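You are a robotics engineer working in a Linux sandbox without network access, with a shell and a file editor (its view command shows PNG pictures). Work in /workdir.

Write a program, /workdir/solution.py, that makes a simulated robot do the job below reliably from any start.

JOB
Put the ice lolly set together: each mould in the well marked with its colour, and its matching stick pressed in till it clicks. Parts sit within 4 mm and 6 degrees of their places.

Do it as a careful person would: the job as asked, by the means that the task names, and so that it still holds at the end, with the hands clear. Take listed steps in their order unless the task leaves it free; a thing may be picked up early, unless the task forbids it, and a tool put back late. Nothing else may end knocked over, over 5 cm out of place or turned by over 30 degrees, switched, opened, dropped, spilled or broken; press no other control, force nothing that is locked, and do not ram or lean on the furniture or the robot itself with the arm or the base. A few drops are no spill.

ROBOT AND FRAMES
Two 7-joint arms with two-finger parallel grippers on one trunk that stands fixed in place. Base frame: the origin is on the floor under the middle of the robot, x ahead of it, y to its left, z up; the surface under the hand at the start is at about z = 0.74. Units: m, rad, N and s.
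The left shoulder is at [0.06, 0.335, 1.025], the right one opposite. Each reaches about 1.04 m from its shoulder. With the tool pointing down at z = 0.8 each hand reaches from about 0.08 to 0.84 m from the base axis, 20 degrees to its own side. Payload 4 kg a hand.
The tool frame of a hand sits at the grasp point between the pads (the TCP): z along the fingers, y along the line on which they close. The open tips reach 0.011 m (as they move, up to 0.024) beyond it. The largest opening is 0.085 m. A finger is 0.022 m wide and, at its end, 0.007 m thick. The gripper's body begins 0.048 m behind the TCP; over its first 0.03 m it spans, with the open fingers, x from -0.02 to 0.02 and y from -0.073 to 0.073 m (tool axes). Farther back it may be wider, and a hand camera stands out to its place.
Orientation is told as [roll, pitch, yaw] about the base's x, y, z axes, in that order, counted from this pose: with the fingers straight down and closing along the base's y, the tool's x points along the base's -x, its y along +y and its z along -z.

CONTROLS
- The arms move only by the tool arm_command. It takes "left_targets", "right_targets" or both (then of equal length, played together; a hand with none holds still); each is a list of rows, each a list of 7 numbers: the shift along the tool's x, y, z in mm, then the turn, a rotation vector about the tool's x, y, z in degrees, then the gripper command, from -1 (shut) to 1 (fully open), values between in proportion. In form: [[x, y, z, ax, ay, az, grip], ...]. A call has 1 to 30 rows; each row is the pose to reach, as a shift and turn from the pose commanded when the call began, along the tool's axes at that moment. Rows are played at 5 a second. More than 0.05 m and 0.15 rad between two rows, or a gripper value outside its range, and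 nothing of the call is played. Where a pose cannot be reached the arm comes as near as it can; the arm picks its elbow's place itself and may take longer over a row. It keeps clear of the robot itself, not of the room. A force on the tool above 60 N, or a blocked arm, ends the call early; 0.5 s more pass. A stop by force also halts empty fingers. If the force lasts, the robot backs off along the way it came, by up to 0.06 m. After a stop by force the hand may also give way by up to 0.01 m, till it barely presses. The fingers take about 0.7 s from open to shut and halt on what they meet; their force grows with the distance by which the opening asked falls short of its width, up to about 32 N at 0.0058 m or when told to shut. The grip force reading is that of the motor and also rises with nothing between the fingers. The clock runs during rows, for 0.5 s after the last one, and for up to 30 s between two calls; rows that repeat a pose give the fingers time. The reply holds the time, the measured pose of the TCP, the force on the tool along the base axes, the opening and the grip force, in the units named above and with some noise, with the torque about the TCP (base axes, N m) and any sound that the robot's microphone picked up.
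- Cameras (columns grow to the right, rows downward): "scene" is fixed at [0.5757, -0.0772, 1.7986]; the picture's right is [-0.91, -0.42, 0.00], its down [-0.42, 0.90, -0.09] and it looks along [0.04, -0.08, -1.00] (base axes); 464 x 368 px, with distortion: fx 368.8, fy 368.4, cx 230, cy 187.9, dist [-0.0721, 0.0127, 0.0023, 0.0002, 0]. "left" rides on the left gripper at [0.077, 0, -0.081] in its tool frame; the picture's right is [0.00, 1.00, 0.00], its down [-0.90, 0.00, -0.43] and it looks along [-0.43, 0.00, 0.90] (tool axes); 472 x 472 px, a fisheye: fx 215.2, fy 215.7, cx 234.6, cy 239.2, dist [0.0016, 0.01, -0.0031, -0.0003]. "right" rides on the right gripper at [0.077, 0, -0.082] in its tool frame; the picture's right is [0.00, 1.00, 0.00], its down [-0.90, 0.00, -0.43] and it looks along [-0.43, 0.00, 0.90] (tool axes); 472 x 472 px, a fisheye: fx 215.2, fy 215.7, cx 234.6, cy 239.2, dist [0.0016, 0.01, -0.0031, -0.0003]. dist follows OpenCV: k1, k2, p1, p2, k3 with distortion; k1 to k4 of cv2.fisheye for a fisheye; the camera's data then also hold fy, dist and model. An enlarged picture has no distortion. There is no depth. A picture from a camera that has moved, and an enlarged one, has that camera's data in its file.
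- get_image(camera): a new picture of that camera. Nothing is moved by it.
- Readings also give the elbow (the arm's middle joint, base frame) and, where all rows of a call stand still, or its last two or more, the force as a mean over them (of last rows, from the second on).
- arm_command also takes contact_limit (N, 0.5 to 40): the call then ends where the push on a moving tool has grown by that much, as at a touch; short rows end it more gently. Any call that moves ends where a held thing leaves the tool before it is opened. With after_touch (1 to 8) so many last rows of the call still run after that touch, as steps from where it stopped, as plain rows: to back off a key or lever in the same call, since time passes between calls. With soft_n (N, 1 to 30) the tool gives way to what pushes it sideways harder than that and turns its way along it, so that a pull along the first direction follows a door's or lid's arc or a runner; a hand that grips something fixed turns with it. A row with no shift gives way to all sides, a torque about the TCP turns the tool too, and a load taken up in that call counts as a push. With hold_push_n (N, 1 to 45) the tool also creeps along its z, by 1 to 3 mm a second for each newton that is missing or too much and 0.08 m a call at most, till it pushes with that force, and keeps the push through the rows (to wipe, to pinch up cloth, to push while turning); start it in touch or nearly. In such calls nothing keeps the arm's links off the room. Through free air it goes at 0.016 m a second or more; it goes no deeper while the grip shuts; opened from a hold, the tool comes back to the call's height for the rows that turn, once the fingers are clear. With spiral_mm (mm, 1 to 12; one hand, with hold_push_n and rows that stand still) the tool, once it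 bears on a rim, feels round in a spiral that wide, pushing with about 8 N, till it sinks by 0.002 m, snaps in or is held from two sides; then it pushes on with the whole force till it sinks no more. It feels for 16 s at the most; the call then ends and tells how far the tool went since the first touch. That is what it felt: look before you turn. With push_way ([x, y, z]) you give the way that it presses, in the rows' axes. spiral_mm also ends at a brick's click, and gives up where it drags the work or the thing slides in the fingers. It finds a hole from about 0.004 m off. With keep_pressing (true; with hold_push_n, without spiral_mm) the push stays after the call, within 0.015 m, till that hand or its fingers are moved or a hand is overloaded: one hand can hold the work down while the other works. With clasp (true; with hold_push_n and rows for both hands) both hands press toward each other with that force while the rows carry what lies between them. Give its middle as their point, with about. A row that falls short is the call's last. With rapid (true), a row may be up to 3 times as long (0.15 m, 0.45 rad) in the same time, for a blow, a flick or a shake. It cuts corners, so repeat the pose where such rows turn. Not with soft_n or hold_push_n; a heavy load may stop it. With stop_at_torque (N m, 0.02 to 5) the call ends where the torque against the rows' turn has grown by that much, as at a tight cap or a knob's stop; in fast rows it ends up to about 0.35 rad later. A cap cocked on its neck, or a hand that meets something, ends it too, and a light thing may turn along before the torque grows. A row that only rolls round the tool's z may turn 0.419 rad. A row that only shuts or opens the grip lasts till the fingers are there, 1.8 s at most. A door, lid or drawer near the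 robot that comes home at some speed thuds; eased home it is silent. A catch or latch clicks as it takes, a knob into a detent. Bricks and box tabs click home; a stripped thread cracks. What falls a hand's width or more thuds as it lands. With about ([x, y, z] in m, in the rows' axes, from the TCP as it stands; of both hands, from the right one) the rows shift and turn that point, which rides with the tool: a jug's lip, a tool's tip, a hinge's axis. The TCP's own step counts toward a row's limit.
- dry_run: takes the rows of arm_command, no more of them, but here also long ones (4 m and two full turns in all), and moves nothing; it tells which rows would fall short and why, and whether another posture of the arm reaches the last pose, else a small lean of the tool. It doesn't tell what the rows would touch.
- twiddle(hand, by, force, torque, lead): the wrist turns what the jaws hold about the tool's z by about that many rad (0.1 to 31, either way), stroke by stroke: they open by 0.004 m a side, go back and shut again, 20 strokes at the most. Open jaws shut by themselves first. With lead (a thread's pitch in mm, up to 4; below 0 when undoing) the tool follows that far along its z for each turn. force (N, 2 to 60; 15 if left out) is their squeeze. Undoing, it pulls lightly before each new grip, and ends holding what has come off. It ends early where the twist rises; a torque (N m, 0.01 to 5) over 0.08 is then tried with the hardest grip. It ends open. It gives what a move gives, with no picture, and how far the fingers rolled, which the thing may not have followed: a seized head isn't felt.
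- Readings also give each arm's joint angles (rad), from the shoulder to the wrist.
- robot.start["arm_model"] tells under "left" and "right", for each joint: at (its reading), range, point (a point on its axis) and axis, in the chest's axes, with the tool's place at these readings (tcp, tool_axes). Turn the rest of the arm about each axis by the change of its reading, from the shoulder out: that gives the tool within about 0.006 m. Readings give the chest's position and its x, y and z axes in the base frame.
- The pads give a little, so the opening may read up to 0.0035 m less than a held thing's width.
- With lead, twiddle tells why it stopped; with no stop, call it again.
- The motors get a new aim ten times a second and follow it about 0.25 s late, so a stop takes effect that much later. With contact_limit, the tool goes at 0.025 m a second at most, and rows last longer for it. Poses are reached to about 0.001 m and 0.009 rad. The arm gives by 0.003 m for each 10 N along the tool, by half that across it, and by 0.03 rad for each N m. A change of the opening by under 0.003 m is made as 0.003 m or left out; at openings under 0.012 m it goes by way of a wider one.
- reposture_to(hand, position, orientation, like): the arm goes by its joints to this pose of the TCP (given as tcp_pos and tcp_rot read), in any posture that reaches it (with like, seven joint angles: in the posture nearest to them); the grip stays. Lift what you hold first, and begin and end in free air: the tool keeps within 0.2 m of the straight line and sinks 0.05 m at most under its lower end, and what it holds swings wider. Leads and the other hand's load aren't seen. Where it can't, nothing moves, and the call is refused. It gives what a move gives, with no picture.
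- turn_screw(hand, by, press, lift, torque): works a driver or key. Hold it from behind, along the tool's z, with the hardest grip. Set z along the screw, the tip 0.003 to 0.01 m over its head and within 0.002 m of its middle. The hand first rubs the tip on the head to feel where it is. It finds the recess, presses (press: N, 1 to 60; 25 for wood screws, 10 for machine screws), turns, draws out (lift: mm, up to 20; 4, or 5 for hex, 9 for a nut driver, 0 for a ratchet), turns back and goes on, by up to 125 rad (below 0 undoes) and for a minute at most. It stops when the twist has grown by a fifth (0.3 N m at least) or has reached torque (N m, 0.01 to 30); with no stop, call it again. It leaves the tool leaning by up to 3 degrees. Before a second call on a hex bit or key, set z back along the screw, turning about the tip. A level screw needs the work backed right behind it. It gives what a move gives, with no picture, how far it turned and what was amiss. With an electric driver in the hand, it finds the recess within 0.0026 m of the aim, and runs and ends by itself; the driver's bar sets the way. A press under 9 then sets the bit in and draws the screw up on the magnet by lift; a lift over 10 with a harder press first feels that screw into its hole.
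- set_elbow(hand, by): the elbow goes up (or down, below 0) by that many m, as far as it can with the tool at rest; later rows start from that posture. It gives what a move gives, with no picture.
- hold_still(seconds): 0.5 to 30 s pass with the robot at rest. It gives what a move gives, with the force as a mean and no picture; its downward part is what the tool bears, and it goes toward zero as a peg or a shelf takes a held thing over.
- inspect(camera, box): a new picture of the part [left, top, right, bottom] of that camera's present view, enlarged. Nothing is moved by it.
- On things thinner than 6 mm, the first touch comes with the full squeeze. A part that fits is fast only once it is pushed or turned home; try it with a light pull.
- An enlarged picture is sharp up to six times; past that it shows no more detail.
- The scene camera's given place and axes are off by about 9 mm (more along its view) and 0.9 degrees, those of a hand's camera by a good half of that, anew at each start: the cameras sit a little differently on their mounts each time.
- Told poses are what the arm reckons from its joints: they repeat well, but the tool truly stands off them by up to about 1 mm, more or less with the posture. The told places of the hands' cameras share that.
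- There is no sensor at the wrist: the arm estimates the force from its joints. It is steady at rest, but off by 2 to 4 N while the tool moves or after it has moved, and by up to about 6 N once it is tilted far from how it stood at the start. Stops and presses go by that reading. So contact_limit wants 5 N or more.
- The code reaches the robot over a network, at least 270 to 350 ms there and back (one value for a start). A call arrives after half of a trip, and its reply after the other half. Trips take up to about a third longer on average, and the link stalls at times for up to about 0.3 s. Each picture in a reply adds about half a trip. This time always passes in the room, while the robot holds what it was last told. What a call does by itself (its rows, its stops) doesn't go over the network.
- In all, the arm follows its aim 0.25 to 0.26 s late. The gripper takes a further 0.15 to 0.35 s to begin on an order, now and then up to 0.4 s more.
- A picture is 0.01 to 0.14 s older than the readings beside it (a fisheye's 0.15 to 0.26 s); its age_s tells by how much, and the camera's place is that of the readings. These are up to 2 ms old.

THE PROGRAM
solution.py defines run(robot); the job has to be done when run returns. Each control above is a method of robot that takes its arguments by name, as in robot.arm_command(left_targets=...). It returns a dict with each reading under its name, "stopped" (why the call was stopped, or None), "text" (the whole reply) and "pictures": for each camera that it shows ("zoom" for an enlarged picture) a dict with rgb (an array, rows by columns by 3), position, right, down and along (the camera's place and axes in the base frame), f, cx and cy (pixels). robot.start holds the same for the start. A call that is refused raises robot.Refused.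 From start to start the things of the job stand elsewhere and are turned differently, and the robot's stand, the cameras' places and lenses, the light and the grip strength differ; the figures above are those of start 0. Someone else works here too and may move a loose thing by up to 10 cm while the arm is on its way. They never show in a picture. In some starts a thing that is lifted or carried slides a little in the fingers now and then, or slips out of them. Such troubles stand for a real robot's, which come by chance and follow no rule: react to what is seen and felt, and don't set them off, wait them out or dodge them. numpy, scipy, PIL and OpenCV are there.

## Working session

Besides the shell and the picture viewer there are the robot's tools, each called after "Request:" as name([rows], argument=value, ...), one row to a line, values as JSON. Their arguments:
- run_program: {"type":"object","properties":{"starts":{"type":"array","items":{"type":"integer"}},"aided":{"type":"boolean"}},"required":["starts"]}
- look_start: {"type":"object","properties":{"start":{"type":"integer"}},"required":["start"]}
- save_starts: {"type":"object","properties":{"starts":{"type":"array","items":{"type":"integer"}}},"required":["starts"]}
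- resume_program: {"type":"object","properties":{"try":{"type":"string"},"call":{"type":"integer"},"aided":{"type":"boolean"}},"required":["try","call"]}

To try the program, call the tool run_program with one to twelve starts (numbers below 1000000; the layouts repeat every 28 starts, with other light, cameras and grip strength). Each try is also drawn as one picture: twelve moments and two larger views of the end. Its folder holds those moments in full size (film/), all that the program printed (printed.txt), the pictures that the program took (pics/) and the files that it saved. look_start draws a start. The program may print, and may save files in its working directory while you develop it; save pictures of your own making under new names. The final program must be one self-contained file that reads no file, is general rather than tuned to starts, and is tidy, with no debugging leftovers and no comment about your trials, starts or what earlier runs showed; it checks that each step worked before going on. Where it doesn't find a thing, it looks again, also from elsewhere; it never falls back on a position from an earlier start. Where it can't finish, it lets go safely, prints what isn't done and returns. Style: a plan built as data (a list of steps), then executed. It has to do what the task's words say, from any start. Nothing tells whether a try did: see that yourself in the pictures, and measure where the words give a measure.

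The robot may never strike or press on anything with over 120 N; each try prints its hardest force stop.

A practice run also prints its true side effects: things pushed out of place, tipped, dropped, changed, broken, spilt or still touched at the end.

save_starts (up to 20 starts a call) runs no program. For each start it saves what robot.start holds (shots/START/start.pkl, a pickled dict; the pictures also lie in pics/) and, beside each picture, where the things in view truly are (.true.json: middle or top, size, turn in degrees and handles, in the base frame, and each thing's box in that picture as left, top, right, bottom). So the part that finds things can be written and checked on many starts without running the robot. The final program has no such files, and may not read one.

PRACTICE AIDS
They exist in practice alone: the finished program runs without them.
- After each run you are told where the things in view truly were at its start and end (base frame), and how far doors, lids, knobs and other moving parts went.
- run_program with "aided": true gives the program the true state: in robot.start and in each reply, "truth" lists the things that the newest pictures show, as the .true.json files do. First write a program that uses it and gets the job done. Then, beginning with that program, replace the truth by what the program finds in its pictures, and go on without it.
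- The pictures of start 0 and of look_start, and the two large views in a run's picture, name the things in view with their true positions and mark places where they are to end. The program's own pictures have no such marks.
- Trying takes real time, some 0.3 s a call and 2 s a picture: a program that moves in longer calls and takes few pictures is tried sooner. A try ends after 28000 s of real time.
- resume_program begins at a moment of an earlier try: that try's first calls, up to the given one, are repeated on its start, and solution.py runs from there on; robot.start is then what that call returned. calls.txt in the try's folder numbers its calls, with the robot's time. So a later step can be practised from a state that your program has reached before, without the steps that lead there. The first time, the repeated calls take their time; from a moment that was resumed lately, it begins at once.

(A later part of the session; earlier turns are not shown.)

```bash
cd /workdir && ls && wc -l src/*.py && cat build.sh && cat src/a_head.py src/f_scene.py
```

```text
__pycache__
base0.py
build.sh
ck.py
col.py
d13.py
d14.py
dbg.py
devv.py
dr.py
e1.py
e2.py
e3.py
e4.py
e5.py
e6.py
e7.py
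ed.py
ev.py
ev2.py
ev3.py
ev4.py
ev5.py
ev6.py
evcal.py
evcal2.py
exp.py
hook.py
hook2.py
ins.py
m1.py
m2.pkl
m2.py
m3.py
m4.py
m5.py
mc.py
mc2.py
mkcal.py
mkset.py
ml.py
mont.py
mv.py
off.py
phys.py
pic.py
pics
pics.py
rp.py
runs
rv.py
shots
show.py
sl.py
solution.py
solution_dev_backup.py
sp_test.py
src
src_018
src_020
src_022
st.py
start0
t1.py
t10.py
t11.py
t12.py
t13.py
t14.py
t15.py
t16.py
t17.py
t18.py
t19.py
t2.py
t20.py
t21.py
t22.py
t3.py
t4.py
t5.py
t6.py
t7.py
t8.py
t9.py
t9b.py
tr.py
tru.py
v
   108 src/a_head.py
    82 src/b_kin.py
   133 src/c_shapes.py
   197 src/d_view.py
    61 src/e_fit.py
   132 src/e_pattern.py
   119 src/e_search.py
   167 src/f_body.py
   195 src/f_scene.py
   192 src/g_pilot.py
   302 src/h_grips.py
   474 src/j_job.py
    53 src/x_dev.py
    42 src/x_rec.py
  2257 total
#!/bin/bash
# build.sh          -> final solution ;  build.sh dev [extra files] -> with recorder
cd /workdir
if [ "$1" = dev ]; then shift; cat src/[a-w]_*.py "$@" src/x_rec.py > solution.py; else cat src/[a-w]_*.py | grep -v "#DEV" > solution.py; fi
python3 -m py_compile solution.py && wc -l solution.py
import itertools
from dataclasses import dataclass, replace

import cv2
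import numpy as np
from scipy.linalg import block_diag
from scipy.optimize import least_squares
from scipy.spatial import ConvexHull
from scipy.spatial.transform import Rotation

HANDS = ("left", "right")
COLOURS = ("purple", "blue", "green", "yellow", "orange", "red")
X, Y, Z = np.eye(3)
TOOL_DOWN = np.diag([-1.0, 1.0, -1.0])
TABLE = 0.74
OPEN = 0.085


class Setback(Exception):
    """Something did not go as planned, at a place if that is known; after a new look it can be tried again."""

    def __init__(self, message, place=None):
        super().__init__(message)
        self.place = place


class Mishap(Setback):
    """A setback that came by chance and tells little about the plan: a part slipped, or a thing was moved."""


class Hindered(Setback):
    """A step can't be taken as things stand; it may be once others are done."""


# ---------------------------------------------------------------- rigid motions

def turn(vector):
    return Rotation.from_rotvec(vector).as_matrix()


def turn_vector(matrix):
    return Rotation.from_matrix(matrix).as_rotvec()


def frame(position=(0, 0, 0), axes=None):
    pose = np.eye(4)
    pose[:3, 3] = position
    if axes is not None:
        pose[:3, :3] = axes
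    return pose


def level(x, y, yaw, z=TABLE):
    return frame((x, y, z), turn(yaw * Z))


def nudge(vector):
    """A small motion: three shifts, then a rotation vector."""
    return frame(vector[:3], turn(vector[3:6]))


def as_vector(pose):
    return np.r_[pose[:3, 3], turn_vector(pose[:3, :3])]


def inverse(pose):
    axes = pose[:3, :3].T
    return frame(-axes @ pose[:3, 3], axes)


def carry(pose, points):
    return np.asarray(points) @ pose[:3, :3].T + pose[:3, 3]


def shifted(pose, vector):
    return frame(vector) @ pose


def gap(a, b):
    """Distance and angle between two poses."""
    cosine = (np.sum(a[:3, :3] * b[:3, :3]) - 1) / 2
    return np.linalg.norm(a[:3, 3] - b[:3, 3]), np.arccos(np.clip(cosine, -1, 1))


def between(a, b, share):
    spin = turn(share * turn_vector(b[:3, :3] @ a[:3, :3].T))
    return frame(a[:3, 3] + share * (b[:3, 3] - a[:3, 3]), spin @ a[:3, :3])


def unit(vector):
    return vector / np.maximum(np.linalg.norm(vector, axis=-1, keepdims=True), 1e-12)


def heading(pose):
    return np.arctan2(pose[1, 0], pose[0, 0])


def wrap(angle):
    return (angle + np.pi) % (2 * np.pi) - np.pi


def many_turns(axis, angles):
    """Rotation matrices about one unit axis, for an array of angles."""
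    cross = np.cross(np.eye(3), axis)
    sine, cosine = np.sin(angles)[..., None, None], np.cos(angles)[..., None, None]
    return np.eye(3) + sine * cross + (1 - cosine) * (cross @ cross)


# ---------------------------------------------------------------- what is known of the table

SEARCHES = 3


def nearest(views, thing):
    """The few views that were taken from nearest to a thing."""
    distances = [np.linalg.norm(view.pose[:3, 3] - thing.middle()) for view in views]
    return [views[i] for i in np.argsort(distances)[:4] if distances[i] < 0.6]


class Scene:
    """The things on the table; one whose place isn't known, or that is in a hand, has no pose."""

    def __init__(self):
        self.stand, self.leaflet = Thing("stand"), Thing("leaflet")
        self.holders = [Thing("holder", "wood"), Thing("holder", "wood")]
        self.parts = {(kind, colour): Thing(kind, colour) for kind in RESTS for colour in COLOURS}
        self.well_colours = None
        self.stand_lost = False
        self.sure = False

    def loose(self):
        return [self.stand, *self.holders, *self.parts.values()]

    def known(self, without=None):
        return [thing for thing in [self.leaflet, *self.loose()] if thing.pose is not None and thing is not without]

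    def obstacles(self, without=None):
        return [TABLE_TOP, *ROOM, *(solid for thing in self.known(without) for solid in thing.boxes())]

    def well(self, colour):
        return self.stand.pose @ frame(WELLS[self.well_colours.index(colour)] + SEAT_HEIGHT * Z)

    def seat(self, part):
        """Where a part belongs: a mould in its well, a stick in its mould."""
        mould = self.parts["mould", part.colour]
        return mould.pose if part.kind == "stick" and mould.seated else self.well(part.colour)

    def watched(self):
        """The loose things whose places are known; a mould that has its stick in it is watched by that stick."""
        return [thing for thing in self.loose() if thing.pose is not None
                and not (thing.kind == "mould" and self.started(self.parts["stick", thing.colour]))]

    def in_place(self, part):
        distance, angle = twin_gap(part.pose @ frame(-0.02 * Z), self.well(part.colour) @ frame(-0.02 * Z))
        return distance < 0.007 and angle < np.radians(10) and part.pose[2, 2] > np.cos(np.radians(5))

    def settle(self, part):
        """Notes whether a part is done with: a mould down in its well, or a stick that clicked into one that is."""
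        part.seated = part.pose is not None and (part.clicked or part.kind == "mould") and self.in_place(part)
        if part.seated:
            part.pose = self.well(part.colour)

    def started(self, part):
        """Whether a part is so far into its seat that it only has to be set straight and pushed down.

        That holds for a mould that leans in its well, and for a stick that its mould grips."""
        if part.pose is None or part.kind == "stick" and not self.parts["mould", part.colour].seated:
            return False
        offset = inverse(self.seat(part)) @ part.pose
        aside, lean = np.linalg.norm(carry(offset, -0.045 * Z)[:2]), np.linalg.norm(offset[:2, 2])
        return (offset[2, 2] > 0.94 and aside < 0.0045 + 0.01 * lean
                and offset[2, 3] < (GRIPPED if part.kind == "stick" else 0.02))

    def riders(self, pose):
        """The parts that sit in the stand, as they stand with it at a pose."""
        seats = {colour: pose @ frame(well + SEAT_HEIGHT * Z) for colour, well in zip(self.well_colours, WELLS)}
        return [Thing(part.kind, part.colour, seats[part.colour]) for part in self.parts.values() if part.seated]

    def fit_stand(self, pose, views, reach):
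        """Fits the stand by its labels and the parts that sit in it."""
        shapes = {colour: [LABEL + site] for colour, site in zip(self.well_colours, LABELS)}
        for rider in self.riders(np.eye(4)):
            shapes[rider.colour] += rider.pieces()
        screens = {colour: moved(pose, [box((-115, -65, 0), (115, 65, 38))])
                   + [solid for rider in self.riders(pose) if rider.colour != colour for solid in rider.boxes()]
                   for colour in shapes}
        others = [thing for thing in self.known(without=self.stand) if not thing.seated]
        return fit_pose(shapes, views, pose, FLAT, reach, others, screens=screens)

    def fit(self, thing, views, reach=0.006):
        if thing is self.stand:
            return self.fit_stand(thing.pose, views, reach)
        guess = self.well(thing.colour) if thing.seated else thing.pose
        spread = FLAT if thing.kind == "holder" else SEATED if thing.seated else LYING
        return fit_pose({thing.colour: PIECES[thing.kind]}, views, guess, spread, reach, self.known(without=thing))

    def doubts(self, view, point):
        """The things round a point that a view shows not to be where they were."""
        fits = {thing: self.fit(thing, [view]) for thing in self.watched()
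                if box_distance(point, thing.boxes()).min() < 0.24
                and np.linalg.norm(thing.middle() - view.pose[:3, 3]) < 0.42}
        for thing, fit in fits.items():  #DEV
            if fit.fails() or fit.holds(0.8, 0.15) and gap(fit.pose, thing.pose)[0] > 0.006: log('doubt', thing, fit, thing.pose, thing.pose[:3, 3], np.linalg.norm(view.pose[:3, 3] - thing.middle()))  #DEV
        return [thing for thing, fit in fits.items() if fit.fails() or fit.holds(0.8, 0.15)
                and gap(fit.pose, thing.pose)[0] > 0.003 + 0.025 * gap(view.pose, thing.pose)[0]]

    def place_stand(self, pose):
        """Puts the stand at a pose, with the parts that sit in it."""
        for part in self.parts.values():
            if self.started(part) and not part.seated:
                part.pose = pose @ inverse(self.stand.pose) @ part.pose
        self.stand.pose = pose
        for part in self.parts.values():
            if part.seated:
                part.pose = self.well(part.colour)

    def refresh_stand(self, views):
        """Checks the stand against the views, and follows it if it was moved; tells whether it isn't lost."""
        fit = self.fit(self.stand, views)
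        if fit.seen > 0.1 and fit.agree < 0.75:
            spots = {colour: site + np.outer([-0.014, 0.014], X) for colour, site in zip(self.well_colours, LABELS)}
            for rider in self.riders(np.eye(4)):
                core = [mm(-17, 0, -12), mm(17, 0, -12)] if rider.kind == "mould" else [mm(0, 0, 28)]
                spots[rider.colour] = np.vstack([spots[rider.colour], carry(rider.pose, core)])
            other = self.fit_stand(track_stand(views, self.stand.pose, spots), views, 0.006)
            fit = other if other.holds(fit.agree + 0.1) else fit
        log('stand', fit, self.stand.pose, len(views))  #DEV
        if fit.holds(0.6):
            self.place_stand(fit.pose)
        return fit.holds(0.6) or not fit.fails()

    def find_in_mould(self, stick, views):
        """Looks for a stick in its mould, and for the two in their well, where they may lean."""
        mould, well = self.parts["mould", stick.colour], self.well(stick.colour)
        others, views = self.known(without=mould), nearest(views, Thing("stick", pose=well))
        if not any(view.paint_at(view.project(well[:3, 3])) == PAINT[stick.colour] for view in views):
            return
        fits = []
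        for height, lean in itertools.product((0, 0.008, 0.016, 0.028), (0 * X, X, -X, Y, -Y)):
            pieces = PIECES["stick"] + [piece - height * Z for piece in PIECES["mould"]]
            guess = well @ frame(-SEAT_HEIGHT * Z, turn(0.2 * lean)) @ frame((SEAT_HEIGHT + height) * Z)
            fits.append(fit_pose({stick.colour: pieces}, views, guess, LEANING, 0.008, others))
        best = max(fits, key=lambda fit: fit.agree)
        log('in mould', stick, best, well)  #DEV
        if best.holds(0.75, 0.3):
            stick.pose, mould.pose, mould.seated = best.pose, well, True

    def recheck(self, things, views):
        """Corrects the poses of things, and forgets those that the views deny; tells whether there were any."""
        for thing in things:
            fit = self.fit(thing, nearest(views, thing))
            if fit.fails():
                thing.pose, thing.seated = None, False
            elif fit.holds(0.7, 0.2):
                thing.pose = fit.pose
        return any(thing.pose is None for thing in things)

    def find_missing(self, views, held):
        for thing in self.missing(held):
            if thing.kind == "stick":
                self.find_in_mould(thing, views)
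        for colour in ("wood", *COLOURS):
            while wanted := [thing for thing in self.missing(held) if thing.colour == colour]:
                found = search(sorted({thing.kind for thing in wanted}), colour, views, self.known())
                if found is None:
                    break
                next(thing for thing in wanted if thing.kind == found[0]).pose = found[1].pose

    def refresh(self, views, held=None):
        """Checks all things against the views, and searches them for those that are not where they were.

        The seated moulds come last, since a stick that lies on one spoils its outline till it is found."""
        self.stand_lost = not self.refresh_stand(nearest(views, self.stand))
        if self.stand_lost:
            return
        if self.leaflet.pose is None:
            self.leaflet.pose = find_leaflet(views, self.well_colours)
        moulds = [part for part in self.parts.values() if part.kind == "mould" and part.seated]
        self.recheck([thing for thing in self.watched() if thing not in (self.stand, *moulds)], views)
        self.find_missing(views, held)
        if self.recheck([thing for thing in self.watched() if thing in moulds], views):
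            self.find_missing(views, held)
        for part in self.parts.values():
            self.settle(part)

    def missing(self, held=None):
        return [thing for thing in self.loose() if thing.pose is None and thing is not held]

    def sought(self, held=None):
        """The missing things that are still worth a search."""
        return [thing for thing in self.missing(held) if thing.vain_searches < SEARCHES]

    def hints(self, thing, views):
        """Places where a patch of a missing thing's colour shows, the largest first."""
        found = patches(views, thing.kind, thing.colour, self.known())
        places = []
        for view, blob, _ in sorted(found, key=lambda patch: -len(patch[1])):
            place = view.at_height(blob.mean(axis=0), TABLE + 0.03)[0]
            if all(np.linalg.norm(place - other) > 0.12 for other in places):
                places.append(place)
        return places
```

```bash
cd /workdir && cat src/j_job.py
```

```text
# ---------------------------------------------------------------- the steps

SURVEY = {"left": (0.40, 0.08), "right": (-0.74, -0.48, -0.22)}
ABOVE_SEAT = {"mould": 0.056, "stick": 0.085}
# How far a held part may be off along and about the tool's axes: as gripped, after a slide, and after a swing.
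FIRM = (0.0012, 0.0012, 0.0012, 0.015, 0.015, 0.015)
SLID = (0.005, 0.002, 0.005, 0.03, 0.06, 0.03)
SWUNG = (0.008, 0.002, 0.008, 0.05, 0.3, 0.05)
# Tries at pressing a stick home: shifts across and along the fingers' closing line (mm), and the first force (N).
PRESSES = [(0, 0, 14), (3.5, 0, 14), (-3.5, 0, 14), (0, 3, 14), (0, -3, 14), (0, 0, 26), (6.5, 0, 14), (-6.5, 0, 14)]


class Job:
    """The steps of the job. Each checks its own outcome and raises a Setback where that is amiss."""

    def __init__(self, robot):
        self.body, self.scene = Body(robot), Scene()
        self.pilot = Pilot(self.body, self.scene)
        self.planner = Planner(self.pilot, self.scene)
        self.views = []
        self.cleared = set()

    # ------------------------------------------------------------ looking

    def held_part(self):
        return self.body.load.part if self.body.load else None

    def sweep(self, offset=0.0):
        """Pictures of the whole table, from both hands in turn."""
        views = []
        for hand in HANDS:
            self.pilot.make_room_for(hand)
            stops = [(0.42, y, 0.05) for y in SURVEY[hand][::-1]] + [(0.64, y, 0.3) for y in SURVEY[hand]]
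            for x, y, lean in stops:
                height = 1.04 if self.body.holds(hand) else 1.0
                self.pilot.travel(hand, leaning((x - offset / 2, y + offset * SIDE[hand], height), -0.3, lean))
                views.append(self.body.look(hand))
        return views

    def look_around(self, point, count=3):
        """Pictures of one place from several sides."""
        hands = sorted(HANDS, key=lambda hand: -SIDE[hand] * point[1] + 0.3 * (hand in self.pilot.parked))
        for hand in hands:
            poses = self.pilot.viewpoints(hand, point, count)
            if len(poses) == count:
                self.pilot.make_room_for(hand)
                views = []
                for pose in poses:
                    self.pilot.travel(hand, pose)
                    views.append(self.body.look(hand))
                return views
        return []

    def survey(self):
        """Looks over the table till the stand is found."""
        for offset in (0, -0.1, 0.08):
            self.views = self.sweep(offset)
            found = find_stand(self.views)
            if found is not None:
                self.scene.stand.pose, self.scene.well_colours = found
                return
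        raise Setback("the stand is nowhere to be seen")

    def calibrate(self, hand):
        """Learns how a hand's camera sits on its mount, from several looks at the stand's labels."""
        body, scene = self.body, self.scene
        self.pilot.make_room_for(hand)
        views = [view for view in self.views if view.camera == hand]
        found = None
        for count, pose in enumerate(self.pilot.viewpoints(hand, carry(scene.stand.pose, LABELS.mean(axis=0)), 9), 1):
            self.pilot.travel(hand, pose)
            views.append(body.look(hand, scene.stand.corners()))
            if count >= 5 and (found := find_mount(views, scene.stand.pose, scene.well_colours)):
                break
        if found is None:
            self.survey()
            raise Setback(f"the {hand} camera's views of the stand don't agree")
        body.mounts[hand], scene.stand.pose = found
        for view in views:
            view.pose = view.told @ body.mounts[hand]

    def locate(self, views=None):
        """Finds all things in the views. Those still missing are looked for closely, then all over the table."""
        scene = self.scene
        views = self.views if views is None else views
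        for offset in (None, 0, -0.1):
            views = views if offset is None else self.sweep(offset)
            scene.refresh(views, self.held_part())
            for thing in scene.sought(self.held_part()):
                for place in scene.hints(thing, views)[:2]:
                    if thing.pose is None and not scene.stand_lost:
                        scene.refresh(self.look_around(place), self.held_part())
            wanted = [thing for thing in scene.sought(self.held_part()) if thing.kind != "holder" or offset is None]
            if not wanted and not scene.stand_lost:
                break
        for thing in scene.loose():
            thing.vain_searches = thing.vain_searches + 1 if thing in scene.missing(self.held_part()) else 0
        if scene.stand_lost:
            raise Setback("the stand is nowhere to be seen")
        scene.sure = True

    def review(self, place=None):
        """Looks again at the things round a place, or at everything."""
        self.scene.sure = False
        self.locate(self.sweep() if place is None else self.look_around(place))

    def check_round(self, hand, point):
        """Makes sure that the things round a point are still where they were."""
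        doubted = [thing for thing in self.scene.doubts(self.body.look(hand), point) if thing not in self.cleared]
        if doubted:
            self.cleared.update(doubted)
            raise Mishap(f"the {doubted[0]} is not where it was", doubted[0].middle())

    def measure(self, hand, thing):
        """Corrects a thing's pose from an enlarged picture, unless too little of it shows there."""
        fit = self.scene.fit(thing, [self.body.look(hand, thing.corners())], reach=0.008)
        log('measure', thing, fit, thing.pose)  #DEV
        if fit.seen < 0.08:
            return
        if fit.agree < 0.55:
            raise Setback(f"the {thing} is not to be seen where it was", thing.middle())
        if thing.kind == "stand":
            self.scene.place_stand(fit.pose)
        else:
            thing.pose = fit.pose

    def measure_load(self):
        """Finds how the held part sits in the fingers; tells whether the picture leaves no doubt of that."""
        body, load = self.body, self.body.load
        tool, held = body.pose(load.hand), body.held()
        view = body.look(load.hand, held.corners(), past_load=False)
        twins = [thing for thing in self.scene.known() if thing.colour == held.colour]

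        def fit_from(guess, spread, reach=0.007):
            return fit_pose({held.colour: PIECES[held.kind]}, [view], guess, spread, reach, twins, tool[:3, :3])

        best, slid = fit_from(held.pose, FIRM, 0.004), fit_from(held.pose, SLID)
        if slid.agree > best.agree + 0.03:
            best = slid
        pads = tool @ frame(0.012 * Z)
        for angle, slip in itertools.product((0, 0.3, -0.3, 0.6, -0.6, 1, -1), (0, 0.01)) if best.agree < 0.66 else ():
            swung = fit_from(shifted(pads @ frame(axes=turn(angle * Y)) @ inverse(pads) @ held.pose, -slip * Z), SWUNG)
            if swung.holds(max(0.7, best.agree + 0.05), 0.1):
                best = swung
        log('in hand', held, best, held.pose)  #DEV
        if best.holds(0.55):
            load.grip = replace(load.grip, grasp=inverse(best.pose) @ tool)
        return best.agree >= 0.55 or best.seen < 0.06

    # ------------------------------------------------------------ taking and leaving

    def withdraw(self, hand, opening):
        """Opens the fingers and draws the hand back the way it came."""
        body = self.body
        body.load = None
        body.grip(hand, opening)
        tool = body.pose(hand)
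        body.go(hand, backed(tool, NEAR), pace=0.012)
        body.slide(hand, hovering(tool))

    def pick(self, part, move):
        body, hand, grip = self.body, move.hand, move.grip
        self.pilot.make_room_for(hand)
        planned = part.pose @ grip.aim
        posture = self.planner.ways(hand, planned[None], "table")[1][0, 2]
        body.grip(hand, grip.opening)
        self.pilot.travel(hand, hovering(planned), posture)
        self.check_round(hand, part.middle())
        self.measure(hand, part)
        body.go(hand, backed(part.pose @ grip.aim, NEAR))
        self.measure(hand, part)
        aim = part.pose @ grip.aim
        if gap(aim, planned)[0] > 0.004 and np.isinf(self.planner.pick_costs(
                part, grip, self.scene.obstacles(without=part))[HANDS.index(hand)]):
            body.go(hand, hovering(aim))
            return
        body.go(hand, backed(aim, 0.035))
        body.slide(hand, aim, contact_limit=7)
        if gap(body.pose(hand), aim)[0] < 0.003:
            body.grip(hand, 0)
        log('grip', body.width(hand), grip.width, gap(body.pose(hand), aim), body.readings['stopped'])  #DEV
        if abs(body.width(hand) - grip.width + 0.001) > 0.004:
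            self.withdraw(hand, grip.opening)
            raise Setback(f"the fingers did not close on the {part}", part.middle())
        place, started = part.middle(), self.scene.started(part)
        seat = min((self.scene.seat(part) @ twin for twin in TWINS), key=lambda pose: gap(pose, part.pose)[1])
        body.load, body.last_taken = Load(hand, part, grip), part
        part.pose, part.seated = None, False
        if started and move.place == "seat":
            self.square_up(hand, seat)
            self.press_home(hand, seat)
            self.leave_in(part, hand)
            return
        part.clicked = False
        if not body.slide(hand, shifted(body.pose(hand), LIFTS["table"] * Z), contact_limit=15):
            self.withdraw(hand, grip.opening)
            raise Setback(f"the {part} is caught on something", place)
        self.measure_load()

    def carry_over(self, move):
        """Brings the held part over its next place."""
        tool = move.pose @ self.body.load.grip.grasp
        posture = self.planner.ways(move.hand, tool[None], move.place)[1][0, 1]
        self.pilot.make_room_for(move.hand)
        self.pilot.travel(move.hand, shifted(tool, LIFTS[move.place] * Z), posture)
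        self.check_round(move.hand, move.pose[:3, 3])

    def still_fits(self, move, pose):
        """Whether the held part can be left at a pose the way it now sits in the fingers."""
        grip = self.body.load.grip
        costs = self.planner.costs((pose @ grip.grasp)[None], grip, move.place, self.scene.obstacles(), GIVE)
        return np.isfinite(costs[0, HANDS.index(move.hand)])

    def lower(self, hand, pose, beyond, limit):
        """Lowers the held part till it bears on something; tells how far over a pose it then is."""
        tool = pose @ self.body.load.grip.grasp
        self.body.bear(hand, shifted(tool, -beyond * Z), limit)
        log('lower %.1f' % (1000 * (self.body.pose(hand)[2, 3] - tool[2, 3])), self.body.readings[hand + '_force'], bool(self.body.readings['stopped']), self.body.load.part.clicked)  #DEV
        return self.body.pose(hand)[2, 3] - tool[2, 3]

    def set_down(self, part, move):
        """Leaves the held part on a free stretch of the table."""
        body, hand = self.body, move.hand
        if self.measure_load() and not self.still_fits(move, move.pose):
            return
        body.slide(hand, shifted(move.pose @ body.load.grip.grasp, 0.008 * Z), pace=0.012, contact_limit=7)
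        self.lower(hand, move.pose, 0.003, 6)
        part.pose = move.pose
        self.withdraw(hand, body.load.grip.opening)
        self.measure(hand, part)

    def line_up(self, part, move):
        """Brings the held part right over its seat; tells whether it can go in the way it sits in the fingers."""
        body, scene, hand = self.body, self.scene, move.hand
        offset = inverse(scene.seat(part)) @ move.pose
        for attempt in range(4):
            if not self.measure_load():
                return False
            if attempt == 0 or part.kind == "mould":
                self.measure(hand, scene.stand)
            if part.kind == "stick":
                self.measure(hand, scene.parts["mould", part.colour])
            move.pose = scene.seat(part) @ offset
            if not self.still_fits(move, move.pose):
                return False
            over = shifted(move.pose @ body.load.grip.grasp, ABOVE_SEAT[part.kind] * Z)
            distance, angle = gap(body.pose(hand), over)
            body.go(hand, over)
            if distance < 0.004 and angle < 0.06:
                break
        return True

    def drop_in(self, hand, pose):
        """Lowers a mould into its well, or a stick onto its mould's rim; tells whether it went all the way."""
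        tool = pose @ self.body.load.grip.grasp
        self.body.slide(hand, shifted(tool, 0.008 * Z), contact_limit=7)
        return self.body.pose(hand)[2, 3] < tool[2, 3] + 0.012 and self.lower(hand, pose, 0.004, 6) < 0.004

    def start_in(self, hand, pose):
        """Lowers a stick's blade into its mould; tells whether it passed the rim."""
        tool = pose @ self.body.load.grip.grasp
        self.body.slide(hand, shifted(tool, GRIPPED * Z), contact_limit=7)
        return self.body.pose(hand)[2, 3] < tool[2, 3] + GRIPPED + 0.008

    def square_up(self, hand, pose):
        """Brings a held part that is started in its seat straight over a pose, a stick's plug just clear of the rim."""
        body = self.body
        tool = pose @ body.load.grip.grasp
        height = body.pose(hand)[2, 3] - tool[2, 3]
        body.slide(hand, shifted(body.pose(hand), max(0.01 - height, 0) * Z), pace=0.002)
        body.slide(hand, shifted(tool, max(0.01, height) * Z), pace=0.002, contact_limit=10)

    def press_home(self, hand, pose):
        """Presses the held part down, a stick till it clicks: harder if it is in the mould, aside if on the rim."""
        part, side = self.held_part(), self.body.pose(hand)[:3, 1]
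        for attempt, (across, along, force) in enumerate(PRESSES):
            aim = shifted(pose, (across * np.cross(side, Z) + along * side) / 1000)
            if attempt:
                self.square_up(hand, aim)
            for limit in (force, force + 14):
                height = self.lower(hand, aim, 0.003 + limit / 2200, limit)
                if part.clicked or part.kind == "mould":
                    return
                if 0.0035 < height < 0.009:
                    break

    def leave_in(self, part, hand):
        """Lets go of a part in the stand, and checks how it sits."""
        part.pose = self.body.held().pose
        self.withdraw(hand, self.body.load.grip.opening)
        self.scene.settle(part)
        self.measure(hand, part)
        self.scene.settle(part)

    def fit_in(self, part, move):
        """Puts the held part into its seat, or a stick on its mould's rim, and lets it go."""
        body, hand = self.body, move.hand
        pressed = part.kind == "stick" and move.place == "seat"
        for shift in ((0, 0), (0, 0), (2, 0), (-2, 0), (0, 2), (0, -2)):
            if not self.line_up(part, move):
                break
            if (self.start_in if pressed else self.drop_in)(hand, move.pose @ frame(mm(*shift, 0))):
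                if pressed:
                    self.press_home(hand, move.pose)
                self.leave_in(part, hand)
                return
            body.go(hand, shifted(move.pose @ body.load.grip.grasp, ABOVE_SEAT[part.kind] * Z))
        body.go(hand, shifted(move.pose @ body.load.grip.grasp, LIFTS["seat"] * Z))
        if self.still_fits(move, move.pose):
            self.put_aside()

    def put_aside(self):
        """Leaves whatever is held on the table."""
        body, planner = self.body, self.planner
        for _ in range(4):
            load = body.load
            if load is None:
                return
            move = planner.next_move(load.part, load, places=("table",)) or planner.way_out(load)
            if move:
                self.carry_over(move)
                self.set_down(load.part, move)
        if body.load is not None:
            raise Hindered(f"there is no room to put the {body.load.part} down")

    def carry_out(self, part, move):
        """Takes a part up, or puts the held one at its next place; a carry that fails is less liked from then on."""
        log('MOVE', part, bool(self.body.load), move, self.planner.last_cost, self.body.readings['t'])  #DEV
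        try:
            if self.body.load is None:
                self.pick(part, move)
            else:
                self.carry_over(move)
                (self.set_down if move.place == "table" else self.fit_in)(part, move)
        except Setback as setback:
            self.planner.failed.append((move, 0.25 if isinstance(setback, Mishap) else 1))
            raise

    def push(self, part, hand, path, posture):
        """Slides a part over the table with the shut fingers, and looks where it has gone."""
        body = self.body
        over, start, end, away = path
        log('PUSH', part, hand, part.middle(), start[:3, 3], end[:3, 3])  #DEV
        self.pilot.make_room_for(hand)
        body.grip(hand, 0)
        self.pilot.travel(hand, over, posture)
        self.check_round(hand, part.middle())
        if body.slide(hand, start, contact_limit=7):
            body.slide(hand, end, contact_limit=7)
            part.pose = None
        body.go(hand, shifted(body.pose(hand), away[:3, 3] - end[:3, 3]))
        body.grip(hand, OPEN)
        self.review(np.r_[end[:2, 3], TABLE + 0.03])

    def make_way(self, part):
        """Deals with a part that no usual grip takes to its place: takes it up anyhow, or gives it more room."""
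        planner = self.planner
        if self.body.load is not None:
            return self.put_aside()
        if self.scene.started(part):
            if move := planner.pinch(part, SQUEEZE):
                return self.carry_out(part, move)
        elif np.isfinite(planner.seat_cost(part, planner.grips[part.kind])):
            if move := planner.pinch(part):
                return self.carry_out(part, move)
            if push := planner.push(part):
                return self.push(part, *push)
            if clearing := planner.clearing_move(part):
                return self.clear_away(*clearing)
            if move := planner.pinch(part, SQUEEZE):
                return self.carry_out(part, move)
            if clearing := planner.clearing_move(part, seated=True):
                return self.clear_away(*clearing)
        raise Hindered(f"there is no way to bring the {part} to its place")

    def clear_away(self, part, move):
        self.carry_out(part, move)
        if self.body.load is not None:
            self.carry_out(part, move)
        self.put_aside()

    def seat(self, kind, colour):
        """Brings a part to its seat, by way of other stops where no one grip will do."""
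        body, scene = self.body, self.scene
        part = scene.parts[kind, colour]
        if self.held_part() not in (None, part):
            self.put_aside()
        move = None
        for _ in range(14):
            if part.seated:
                self.planner.failed, self.cleared = [], set()
                return
            if kind == "stick" and not scene.parts["mould", colour].seated:
                raise Hindered(f"the {colour} mould is not in its well")
            if part.pose is None and body.load is None:
                raise (Setback if part in scene.sought() else Hindered)(f"the {part} is nowhere to be seen")
            if move is None or body.load is None or not self.still_fits(move, move.pose):
                places = ("seat",) if scene.started(part) else ("seat", "rim", "table")
                move = self.planner.next_move(part, body.load, places)
            if move is None:
                self.make_way(part)
            else:
                self.carry_out(part, move)
        raise Hindered(f"the {part} does not go into its place")

    def inspect(self):
        """Looks the finished set over from several sides."""
        self.put_aside()
        self.review(self.scene.stand.middle() + 0.06 * Z)

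    def let_go(self):
        """Lowers a part that is still held till it bears on something, and leaves it there."""
        body, load = self.body, self.body.load
        if load is not None:
            height = body.held().corners()[:, 2].min() - TABLE
            body.slide(load.hand, shifted(body.pose(load.hand), -height * Z), contact_limit=6)
            self.withdraw(load.hand, load.grip.opening)

    def park(self):
        for hand in sorted(HANDS, key=self.pilot.parked.__contains__):
            self.pilot.park(hand)


# ---------------------------------------------------------------- the plan

PREPARATION = [("survey",), ("calibrate", "right"), ("calibrate", "left"), ("locate",)]
FINISH = [("put_aside",), ("let_go",), ("park",)]
TIME_LIMIT = 5000


def assembly_plan(job):
    """The steps that are still to do: the moulds, once more those that were hindered, then the sticks,
    first in the row that the other would hinder."""
    scene = job.scene
    rows = [[scene.parts["stick", colour] for colour in scene.well_colours[row]] for row in (slice(3), slice(3, 6))]
    if job.planner.hindrance(*rows[::-1]) > job.planner.hindrance(*rows):
        rows.reverse()
    moulds = [scene.parts["mould", colour] for colour in COLOURS]
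    parts = [*moulds, *moulds, *rows[0][::-1], *rows[1][::-1]]
    return [("seat", part.kind, part.colour) for part in parts if not part.seated] + [("inspect",)]


def attempt(job, step, tries=9):
    """Takes one step, and after a setback again with a new look; tells whether it was done."""
    setback = None
    for _ in range(tries):
        if job.body.readings["t"] > TIME_LIMIT and step not in FINISH:
            break
        try:
            if setback is not None and step[0] in ("seat", "inspect"):
                job.review(getattr(setback, "place", None))
            getattr(job, step[0])(*step[1:])
            return True
        except Exception as error:
            setback = error
            if not isinstance(error, Setback): print(traceback.format_exc())  #DEV
            print(f"{' '.join(step)}: {error}")
            if isinstance(error, Hindered):
                break
    return False


def run(robot):
    job = Job(robot)
    parts = job.scene.parts.values()
    ready = all(attempt(job, step) for step in PREPARATION)
    for rounds_left in (2, 1, 0):
        for step in assembly_plan(job) if ready else ():
            attempt(job, step)
        ready = ready and rounds_left and not all(part.seated for part in parts) and attempt(job, ("review",))
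    for step in FINISH:
        attempt(job, step)
    left = [str(part) for part in parts if not part.seated]
    print(f"Not in place: {', '.join(left)}." if left else "All moulds are in their wells, and all sticks clicked in.")
```

```bash
cd /workdir && cat src/c_shapes.py src/e_fit.py src/e_search.py
```

```text
# ---------------------------------------------------------------- shapes

def mm(*values):
    return np.array(values, float) / 1000


def box(low, high):
    """A box from two corners in mm, as (pose, half size)."""
    low, high = mm(*low), mm(*high)
    return frame((low + high) / 2), np.abs(high - low) / 2


def moved(pose, boxes):
    return [(pose @ place, half) for place, half in boxes]


def loft(*sections):
    """Corners of a convex body through rounded rectangles (z, half x, half y, radius), in mm."""
    arc = np.linspace(0, np.pi / 2, 3)
    corners = []
    for z, a, b, r in sections:
        quarter = np.c_[a - r + r * np.cos(arc), b - r + r * np.sin(arc), np.full(3, z)]
        corners += [quarter * (i, j, 1) for i in (-1, 1) for j in (-1, 1)]
    return np.unique(np.concatenate(corners), axis=0) / 1000


def tongue(root, end, root_half, end_half, radius, half_thickness):
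    """Corners of a flat plate along z with a rounded end, in mm."""
    way, arc = np.sign(end - root), np.linspace(0, np.pi / 2, 5)
    corners = []
    for inset, y in ((0, half_thickness - 0.7), (0.7, half_thickness)):
        x = np.r_[root_half - inset, end_half - radius + (radius - inset) * np.cos(arc)]
        z = np.r_[root, end - way * radius + way * (radius - inset) * np.sin(arc)]
        corners += [np.c_[i * x, np.full(6, j * y), z] for i in (-1, 1) for j in (-1, 1)]
    return np.concatenate(corners) / 1000


# A mould's frame lies in its rim and a stick's under its cap, so they coincide once it is pressed in.
# The frames of the stand, a holder and the leaflet lie on the table.
PIECES = {
    "mould": [loft((0, 24.2, 12.3, 4), (-0.8, 24.95, 13, 4.5), (-83.2, 20.5, 8.85, 4.5), (-84, 19.8, 8.2, 4))],
    "stick": [loft((0, 28, 16, 1), (0.8, 28.8, 16.8, 1.8), (2.65, 28.8, 16.8, 1.8), (3.45, 28, 16, 1)),
              tongue(3.45, 41.4, 10.7, 13.8, 7.7, 5.65), tongue(-6, -62.1, 5.9, 5.9, 4.9, 2),
              loft((0, 22.9, 11.5, 1), (-6, 19.7, 8.4, 1))],
    "holder": [loft((4, 30, 90, 0), (64, 30, 90, 0))],
}
SHEET = frame(axes=turn(np.radians(62) * X))
SOLIDS = {
    "mould": [box((-25, -13, -40), (25, 13, 0)), box((-23, -11, -85), (23, 11, -40))],
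    "stick": [box((-29, -17, 0), (29, 17, 3.5)), box((-14, -6, 3.5), (14, 6, 42)),
              box((-6, -2, -62), (6, 2, -6)), box((-22, -10, -6), (22, 10, 0))],
    "holder": [box((-34, -94, 0), (34, 94, 4)), box((-30, -90, 4), (30, 90, 64))],
    "stand": [box((-118, -68, 0), (118, 68, 40))],
    "leaflet": moved(SHEET, [box((-230, -10, -120), (230, 320, 15))]),
}
WELLS = np.array([mm(x, y, 40) for y in (36, -30) for x in (-75, 0, 75)])
LABELS = WELLS - mm(0, 25, 0)
LABEL = np.array([mm(-20, -6, 0), mm(20, -6, 0), mm(20, 6, 0), mm(-20, 6, 0)])
SEAT_HEIGHT = 0.049
GRIPPED = 0.042
PATCHES = carry(SHEET, [mm(x, y, 0) for y in (82, 44) for x in (88, 132, 176)])
TWINS = (np.eye(4), frame(axes=turn(np.pi * Z)))

# How a part can lie on the table, the steadiest ways first.
RESTS = {
    "mould": [frame(mm(0, 0, 85)), frame(mm(0, 40, 13), turn(np.radians(-87.2) * X)),
              frame(mm(40, 0, 25), turn(np.radians(87) * Y)), frame(axes=turn(np.pi * X))],
    "stick": [frame(mm(0, 0, 17.3), turn(np.radians(106.1) * X)), frame(mm(0, 0, 27.3), turn(np.radians(114.6) * Y)),
              frame(mm(0, 0, 16.5), turn(np.radians(76.5) * X)), frame(mm(0, 0, 26.6), turn(np.radians(68.8) * Y))],
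}

TABLE_TOP = box((190, -1000, 640), (1250, 700, 740))
ROOM = [box((-100, -460, 600), (180, 460, 750)), box((-130, -60, 750), (-10, 60, 1900)),
        box((0, 275, 750), (120, 395, 950)), box((0, -395, 750), (120, -275, 950)),
        box((950, -1000, 740), (1250, 700, 1600))]
# Room for whatever may stand on the table, and for whatever may lie there.
ANYTHING = box((220, -900, 740), (950, 600, 875))
ANYTHING_LOW = box((220, -900, 740), (950, 600, 810))


def tip_reach(width):
    """How far the fingertips stand beyond the TCP at an opening."""
    return np.sqrt(0.0571 ** 2 - (width / 2 - 0.0049) ** 2) - 0.0325


def finger_boxes(width, closed=None):
    """The fingers at an opening, or all that they sweep on their way to the closed one."""
    closed = width if closed is None else closed
    outer, inner, tip = 500 * width, 500 * closed, 1000 * tip_reach(closed)
    return [box((x, side * near, tip - high), (-x, side * (outer + far), tip - low))
            for side in (1, -1)
            for x, near, far, high, low in ((11, inner, 7.5, 38, 0), (11, inner + 7, 16, 42, 10),
                                            (20, inner + 4, 31, 64, 36))]


def hand_boxes(width, closed=None):
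    links = max(68, 500 * width + 34)
    return finger_boxes(width, closed) + [
        box((-23, -links, -92), (23, links, -32)), box((-43, -48, -165), (43, 48, -83)),
        box((55, -19, -125), (101, 19, -70)), box((30, -52, -183), (81, 52, -132)),
        box((-67, -25, -145), (-38, 25, -95)), box((-48, -48, -310), (48, 48, -165))]


def stacked(boxes):
    return np.array([pose for pose, _ in boxes]), np.array([half for _, half in boxes])


def box_distance(points, boxes):
    """Distances from points (any shape by 3) to each of the boxes."""
    poses, halves = stacked(boxes)
    offsets = np.einsum("bi,bij->bj", poses[:, :3, 3], poses[:, :3, :3])
    local = (points @ np.hstack(poses[:, :3, :3])).reshape(*points.shape[:-1], -1, 3) - offsets
    return np.linalg.norm(np.maximum(np.abs(local) - halves, 0), axis=-1)


def clearance(poses, boxes, obstacles, enough=0.03):
    """For each pose, the least gap between the boxes carried there and the obstacles, up to enough."""
    places, halves = stacked(boxes)
    fixed, sizes = stacked(obstacles)
    moving = np.reshape(poses, (-1, 1, 4, 4)) @ places
    near = box_distance(moving[..., :3, 3], obstacles) < np.linalg.norm(halves, axis=1)[:, None] + enough
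    i, j, k = np.nonzero(near)
    one, other = moving[i, j, :3, :3], fixed[k, :3, :3]
    rows, other_rows = one.transpose(0, 2, 1), other.transpose(0, 2, 1)
    crossed = np.cross(rows[:, :, None], other_rows[:, None] + 1e-6).reshape(-1, 9, 3)
    axes = unit(np.concatenate([rows, other_rows, crossed], axis=1))
    apart = (np.abs(axes @ (moving[i, j, :3, 3:] - fixed[k, :3, 3:]))
             - np.abs(axes @ one) @ halves[j, :, None] - np.abs(axes @ other) @ sizes[k, :, None])
    gaps = np.full(len(moving), float(enough))
    np.minimum.at(gaps, i, apart.max(axis=(1, 2)))
    return gaps.reshape(np.shape(poses)[:-2])


SWELL = 0.0003
STRETCH = 0.008


@dataclass
class Fit:
    """A pose and the length of its outline in sight, with the shares of that on edges and on bare ground."""
    pose: np.ndarray
    seen: float
    agree: float
    bare: float

    def holds(self, agree=0.6, seen=0.06):
        return self.agree >= agree and self.seen >= seen

    def fails(self):
        return self.seen > 0.1 and (self.agree < 0.35 or self.bare > 0.12 and self.agree < 0.75)


def fit_pose(shapes, views, guess, spread, reach, others=(), axes=np.eye(3), screens=None):
    """Draws the pose of shapes (colour: convex pieces) to the edges in the views.

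    Spread tells how far it may shift along and turn about the axes. Other things may be in the way,
    and for each colour some further boxes, the screens.
    The whole outline may look a little swollen or shrunk, which is the seventh unknown."""
    pose, swell, basis = guess.copy(), 0.0, block_diag(axes, axes, 1)
    prior = basis @ np.diag(1 / np.r_[spread, SWELL] ** 2) @ basis.T
    blinds = [solid for thing in others for solid in thing.boxes()]
    twins = {colour: [piece for thing in others if thing.colour == colour for piece in thing.pieces()]
             for colour in shapes}
    for width in [reach, reach, 0.6 * reach, 0.35 * reach, min(0.002, reach), 0.0012, 0.0012]:
        normal, pull, seen, good, bare = np.zeros((7, 7)), np.zeros(7), 1e-9, 0.0, 0.0
        for view, (colour, pieces) in itertools.product(views, shapes.items()):
            eye, scale = view.pose[:3, 3], view.scale_at(pose[:3, 3])
            spacing, pixels = max(0.002, 2 / scale), max(width * scale, 2.0)
            points, outward = outline([carry(pose, piece) for piece in pieces], eye, spacing, twins[colour])
            covers = [*view.blinds, *blinds, *(screens[colour] if screens else ())]
            clear = view.inside(view.project(points), 5) & ~hidden(eye, points, covers)
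            points, outward = points[clear], outward[clear]
            if len(points) == 0:
                continue
            found, normals, edges = find_edges(view, colour, points, outward, pixels)
            here = view.project(points)
            miss = np.sum(normals * (here - edges), axis=1) + swell * scale
            slope = np.stack([np.sum(normals * (view.project(points + 1e-5 * a) - here), axis=1)
                              for a in (X, Y, Z)], axis=1) / 1e-5
            jacobian = np.c_[slope, np.cross(points - pose[:3, 3], slope), np.full(len(points), scale)]
            weight = found / (1 + (miss / (0.4 * pixels)) ** 2) / (0.8 + 0.0003 * scale) ** 2 * spacing / STRETCH
            normal += jacobian.T @ (jacobian * weight[:, None])
            pull += jacobian.T @ (weight * miss)
            matched = found & (np.abs(miss) < max(1.2, 0.001 * scale))
            within = view.paint_at(here - 2 * normals)
            seen += spacing * np.sum(matched | np.isin(within, (GREY, UNSURE, PAINT[colour])))
            good += spacing * np.sum(matched)
            bare += spacing * np.sum(~matched & (within == GREY))
        away = np.r_[pose[:3, 3] - guess[:3, 3], turn_vector(pose[:3, :3] @ guess[:3, :3].T), swell]
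        step = -np.linalg.solve(normal + prior + 1e-3 * np.diag(np.diag(normal)), pull + prior @ away)
        pose, swell = frame(pose[:3, 3] + step[:3], turn(step[3:6]) @ pose[:3, :3]), swell + step[6]
    return Fit(pose, seen, good / seen, bare / seen)


# ---------------------------------------------------------------- finding parts and holders

COMPASS = np.array([[np.cos(angle), np.sin(angle)] for angle in np.arange(16) * np.pi / 8])
PATCH_AREAS = {"mould": (2e-4, 7e-3), "stick": (2e-4, 7e-3), "holder": (3e-3, 3e-2)}
LOOSE = (0.02, 0.02, 0.02, 0.4, 0.4, 0.4)
LYING = (0.015, 0.015, 0.0015, 0.04, 0.04, 0.25)
LEANING = (0.01, 0.01, 0.004, 0.15, 0.15, 0.08)
FLAT = (0.02, 0.02, 0.001, 0.002, 0.002, 0.2)
SEATED = (0.0025, 0.0025, 0.0008, 0.008, 0.008, 0.03)


def orientations(kind):
    """The ways in which a thing of this kind may be turned, its usual ones more closely spaced."""
    yaws = many_turns(Z, np.arange(36) * np.pi / 18)
    if kind == "holder":
        return yaws[:18]
    steps = np.arange(160) + 0.5
    tilts = many_turns(Z, 2.39996 * steps) @ many_turns(X, np.arccos(1 - steps / 80))
    any_way = (tilts[:, None] @ many_turns(Z, np.arange(8) * np.pi / 8)).reshape(-1, 3, 3)
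    return np.concatenate([*(yaws @ rest[:3, :3] for rest in RESTS[kind]), any_way])


def twin_gap(a, b):
    """Distance and angle between two poses of a thing that looks the same after half a turn."""
    return min((gap(a, b @ twin) for twin in TWINS), key=lambda both: both[1])


def over_table(point):
    return 0.2 < point[0] < 1.0 and -0.98 < point[1] < 0.68 and TABLE - 0.008 < point[2] < TABLE + 0.17


def patches(views, kind, colour, others):
    """The colour patches (view, pixels, sight line) that may be such a thing and are none of the others."""
    known = [piece for thing in others if thing.colour == colour for piece in thing.pieces()]
    printed = [solid for thing in others if thing.kind == "leaflet" for solid in thing.boxes()]
    labels = [label for thing in others if thing.kind == "stand" for label in carry(thing.pose, LABELS)]
    least, most = PATCH_AREAS[kind]
    result = []
    for view in views:
        for blob in view.blobs(colour, without=known):
            middle = (blob.min(axis=0) + blob.max(axis=0)) / 2
            point = view.at_height(middle, TABLE + 0.04)[0]
            if (over_table(point) and least < len(blob) / view.scale_at(point) ** 2 < most
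                    and not hidden(view.pose[:3, 3], point[None], printed)[0]
                    and all(np.linalg.norm(point - label) > 0.008 for label in labels)):
                result.append((view, blob, view.rays(middle)[0]))
    return result


def meetings(found):
    """Points where the sight lines of patches from several views meet, each with its patches, best first."""
    eyes, rays = np.array([view.pose[:3, 3] for view, _, _ in found]), np.array([ray for _, _, ray in found])
    across = np.eye(3) - rays[:, :, None] * rays[:, None]
    result = []
    for pair in map(list, itertools.combinations(range(len(found)), 2)):
        if abs(rays[pair[0]] @ rays[pair[1]]) > 0.99 or np.linalg.norm(eyes[pair[0]] - eyes[pair[1]]) < 0.03:
            continue
        point = np.linalg.solve(across[pair].sum(axis=0), np.einsum("nij,nj->i", across[pair], eyes[pair]))
        misses = np.linalg.norm(np.einsum("nij,nj->ni", across, point - eyes), axis=1)
        if over_table(point) and misses[pair].max() < 0.016:
            members = np.flatnonzero(misses < 0.022)
            result.append((np.sum(0.03 - misses[members]), point, [found[i] for i in members]))
    distinct = []
    for _, point, members in sorted(result, key=lambda entry: -entry[0]):
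        if all(np.linalg.norm(point - other) > 0.035 for other, _ in distinct):
            distinct.append((point, sorted(members, key=lambda patch: -len(patch[1]))[:4]))
    return distinct


def likely_poses(kind, point, members, count=4):
    """The poses near a point whose extents match those of the patches best, each with its mean miss."""
    corners = np.concatenate(PIECES[kind])
    middle = (corners.min(axis=0) + corners.max(axis=0)) / 2
    turns = orientations(kind)
    placed = (corners[ConvexHull(corners).vertices] - middle) @ turns.transpose(0, 2, 1) + point
    slopes, misses = [], []
    for view, blob, _ in members:
        scale = view.scale_at(point)
        slopes.append(COMPASS @ (view.project(point + 1e-3 * np.eye(3)) - view.project(point)).T / 1e-3 / scale)
        misses.append(((blob @ COMPASS.T).max(axis=0) - (view.project(placed) @ COMPASS.T).max(axis=1)) / scale)
    slopes, misses = np.vstack(slopes), np.hstack(misses)
    weights = np.ones_like(misses)
    for _ in range(4):
        normal = np.einsum("hm,mi,mj->hij", weights, slopes, slopes) + 1e-3 * np.eye(3)
        shifts = np.linalg.solve(normal, ((weights * misses) @ slopes)[..., None])[..., 0]
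        left = np.abs(misses - shifts @ slopes.T)
        weights = 1 / (1 + (left / 0.003) ** 2)
    sunk = np.maximum(0, TABLE - 0.004 - placed[..., 2].min(axis=1) - shifts[:, 2])
    costs = np.minimum(left, 0.008).mean(axis=1) + 0.2 * sunk
    chosen = []
    for i in np.argsort(costs)[:80]:
        pose = frame(point + shifts[i] - turns[i] @ middle, turns[i])
        if len(chosen) < count and all(twin_gap(pose, other)[1] > 0.4 for _, other in chosen):
            chosen.append((costs[i], pose))
    return chosen


def search(kinds, colour, views, others):
    """The best match (kind, fit) for a thing of one colour that is none of the others, or None."""
    found = patches(views, kinds[0], colour, others)
    best = None
    for point, members in meetings(found)[:6] if found else ():
        guesses = [(cost, kind, pose) for kind in kinds for cost, pose in likely_poses(kind, point, members)]
        for cost, kind, pose in sorted(guesses, key=lambda guess: guess[0]):
            if cost > 0.006:
                break
            if kind == "holder":
                pose[2, 3] = TABLE
            fit = fit_pose({colour: PIECES[kind]}, [view for view, _, _ in members], pose,
                           FLAT if kind == "holder" else LOOSE, 0.008, others)
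            above = min(carry(fit.pose, piece)[:, 2].min() for piece in PIECES[kind]) > TABLE - 0.005
            needed = best[1].agree if best else 0.45 if kind == "holder" else 0.62
            if above and fit.holds(needed, 0.2) and not fit.fails():
                best = kind, fit
                if fit.agree > 0.9:
                    return best
    return best
```

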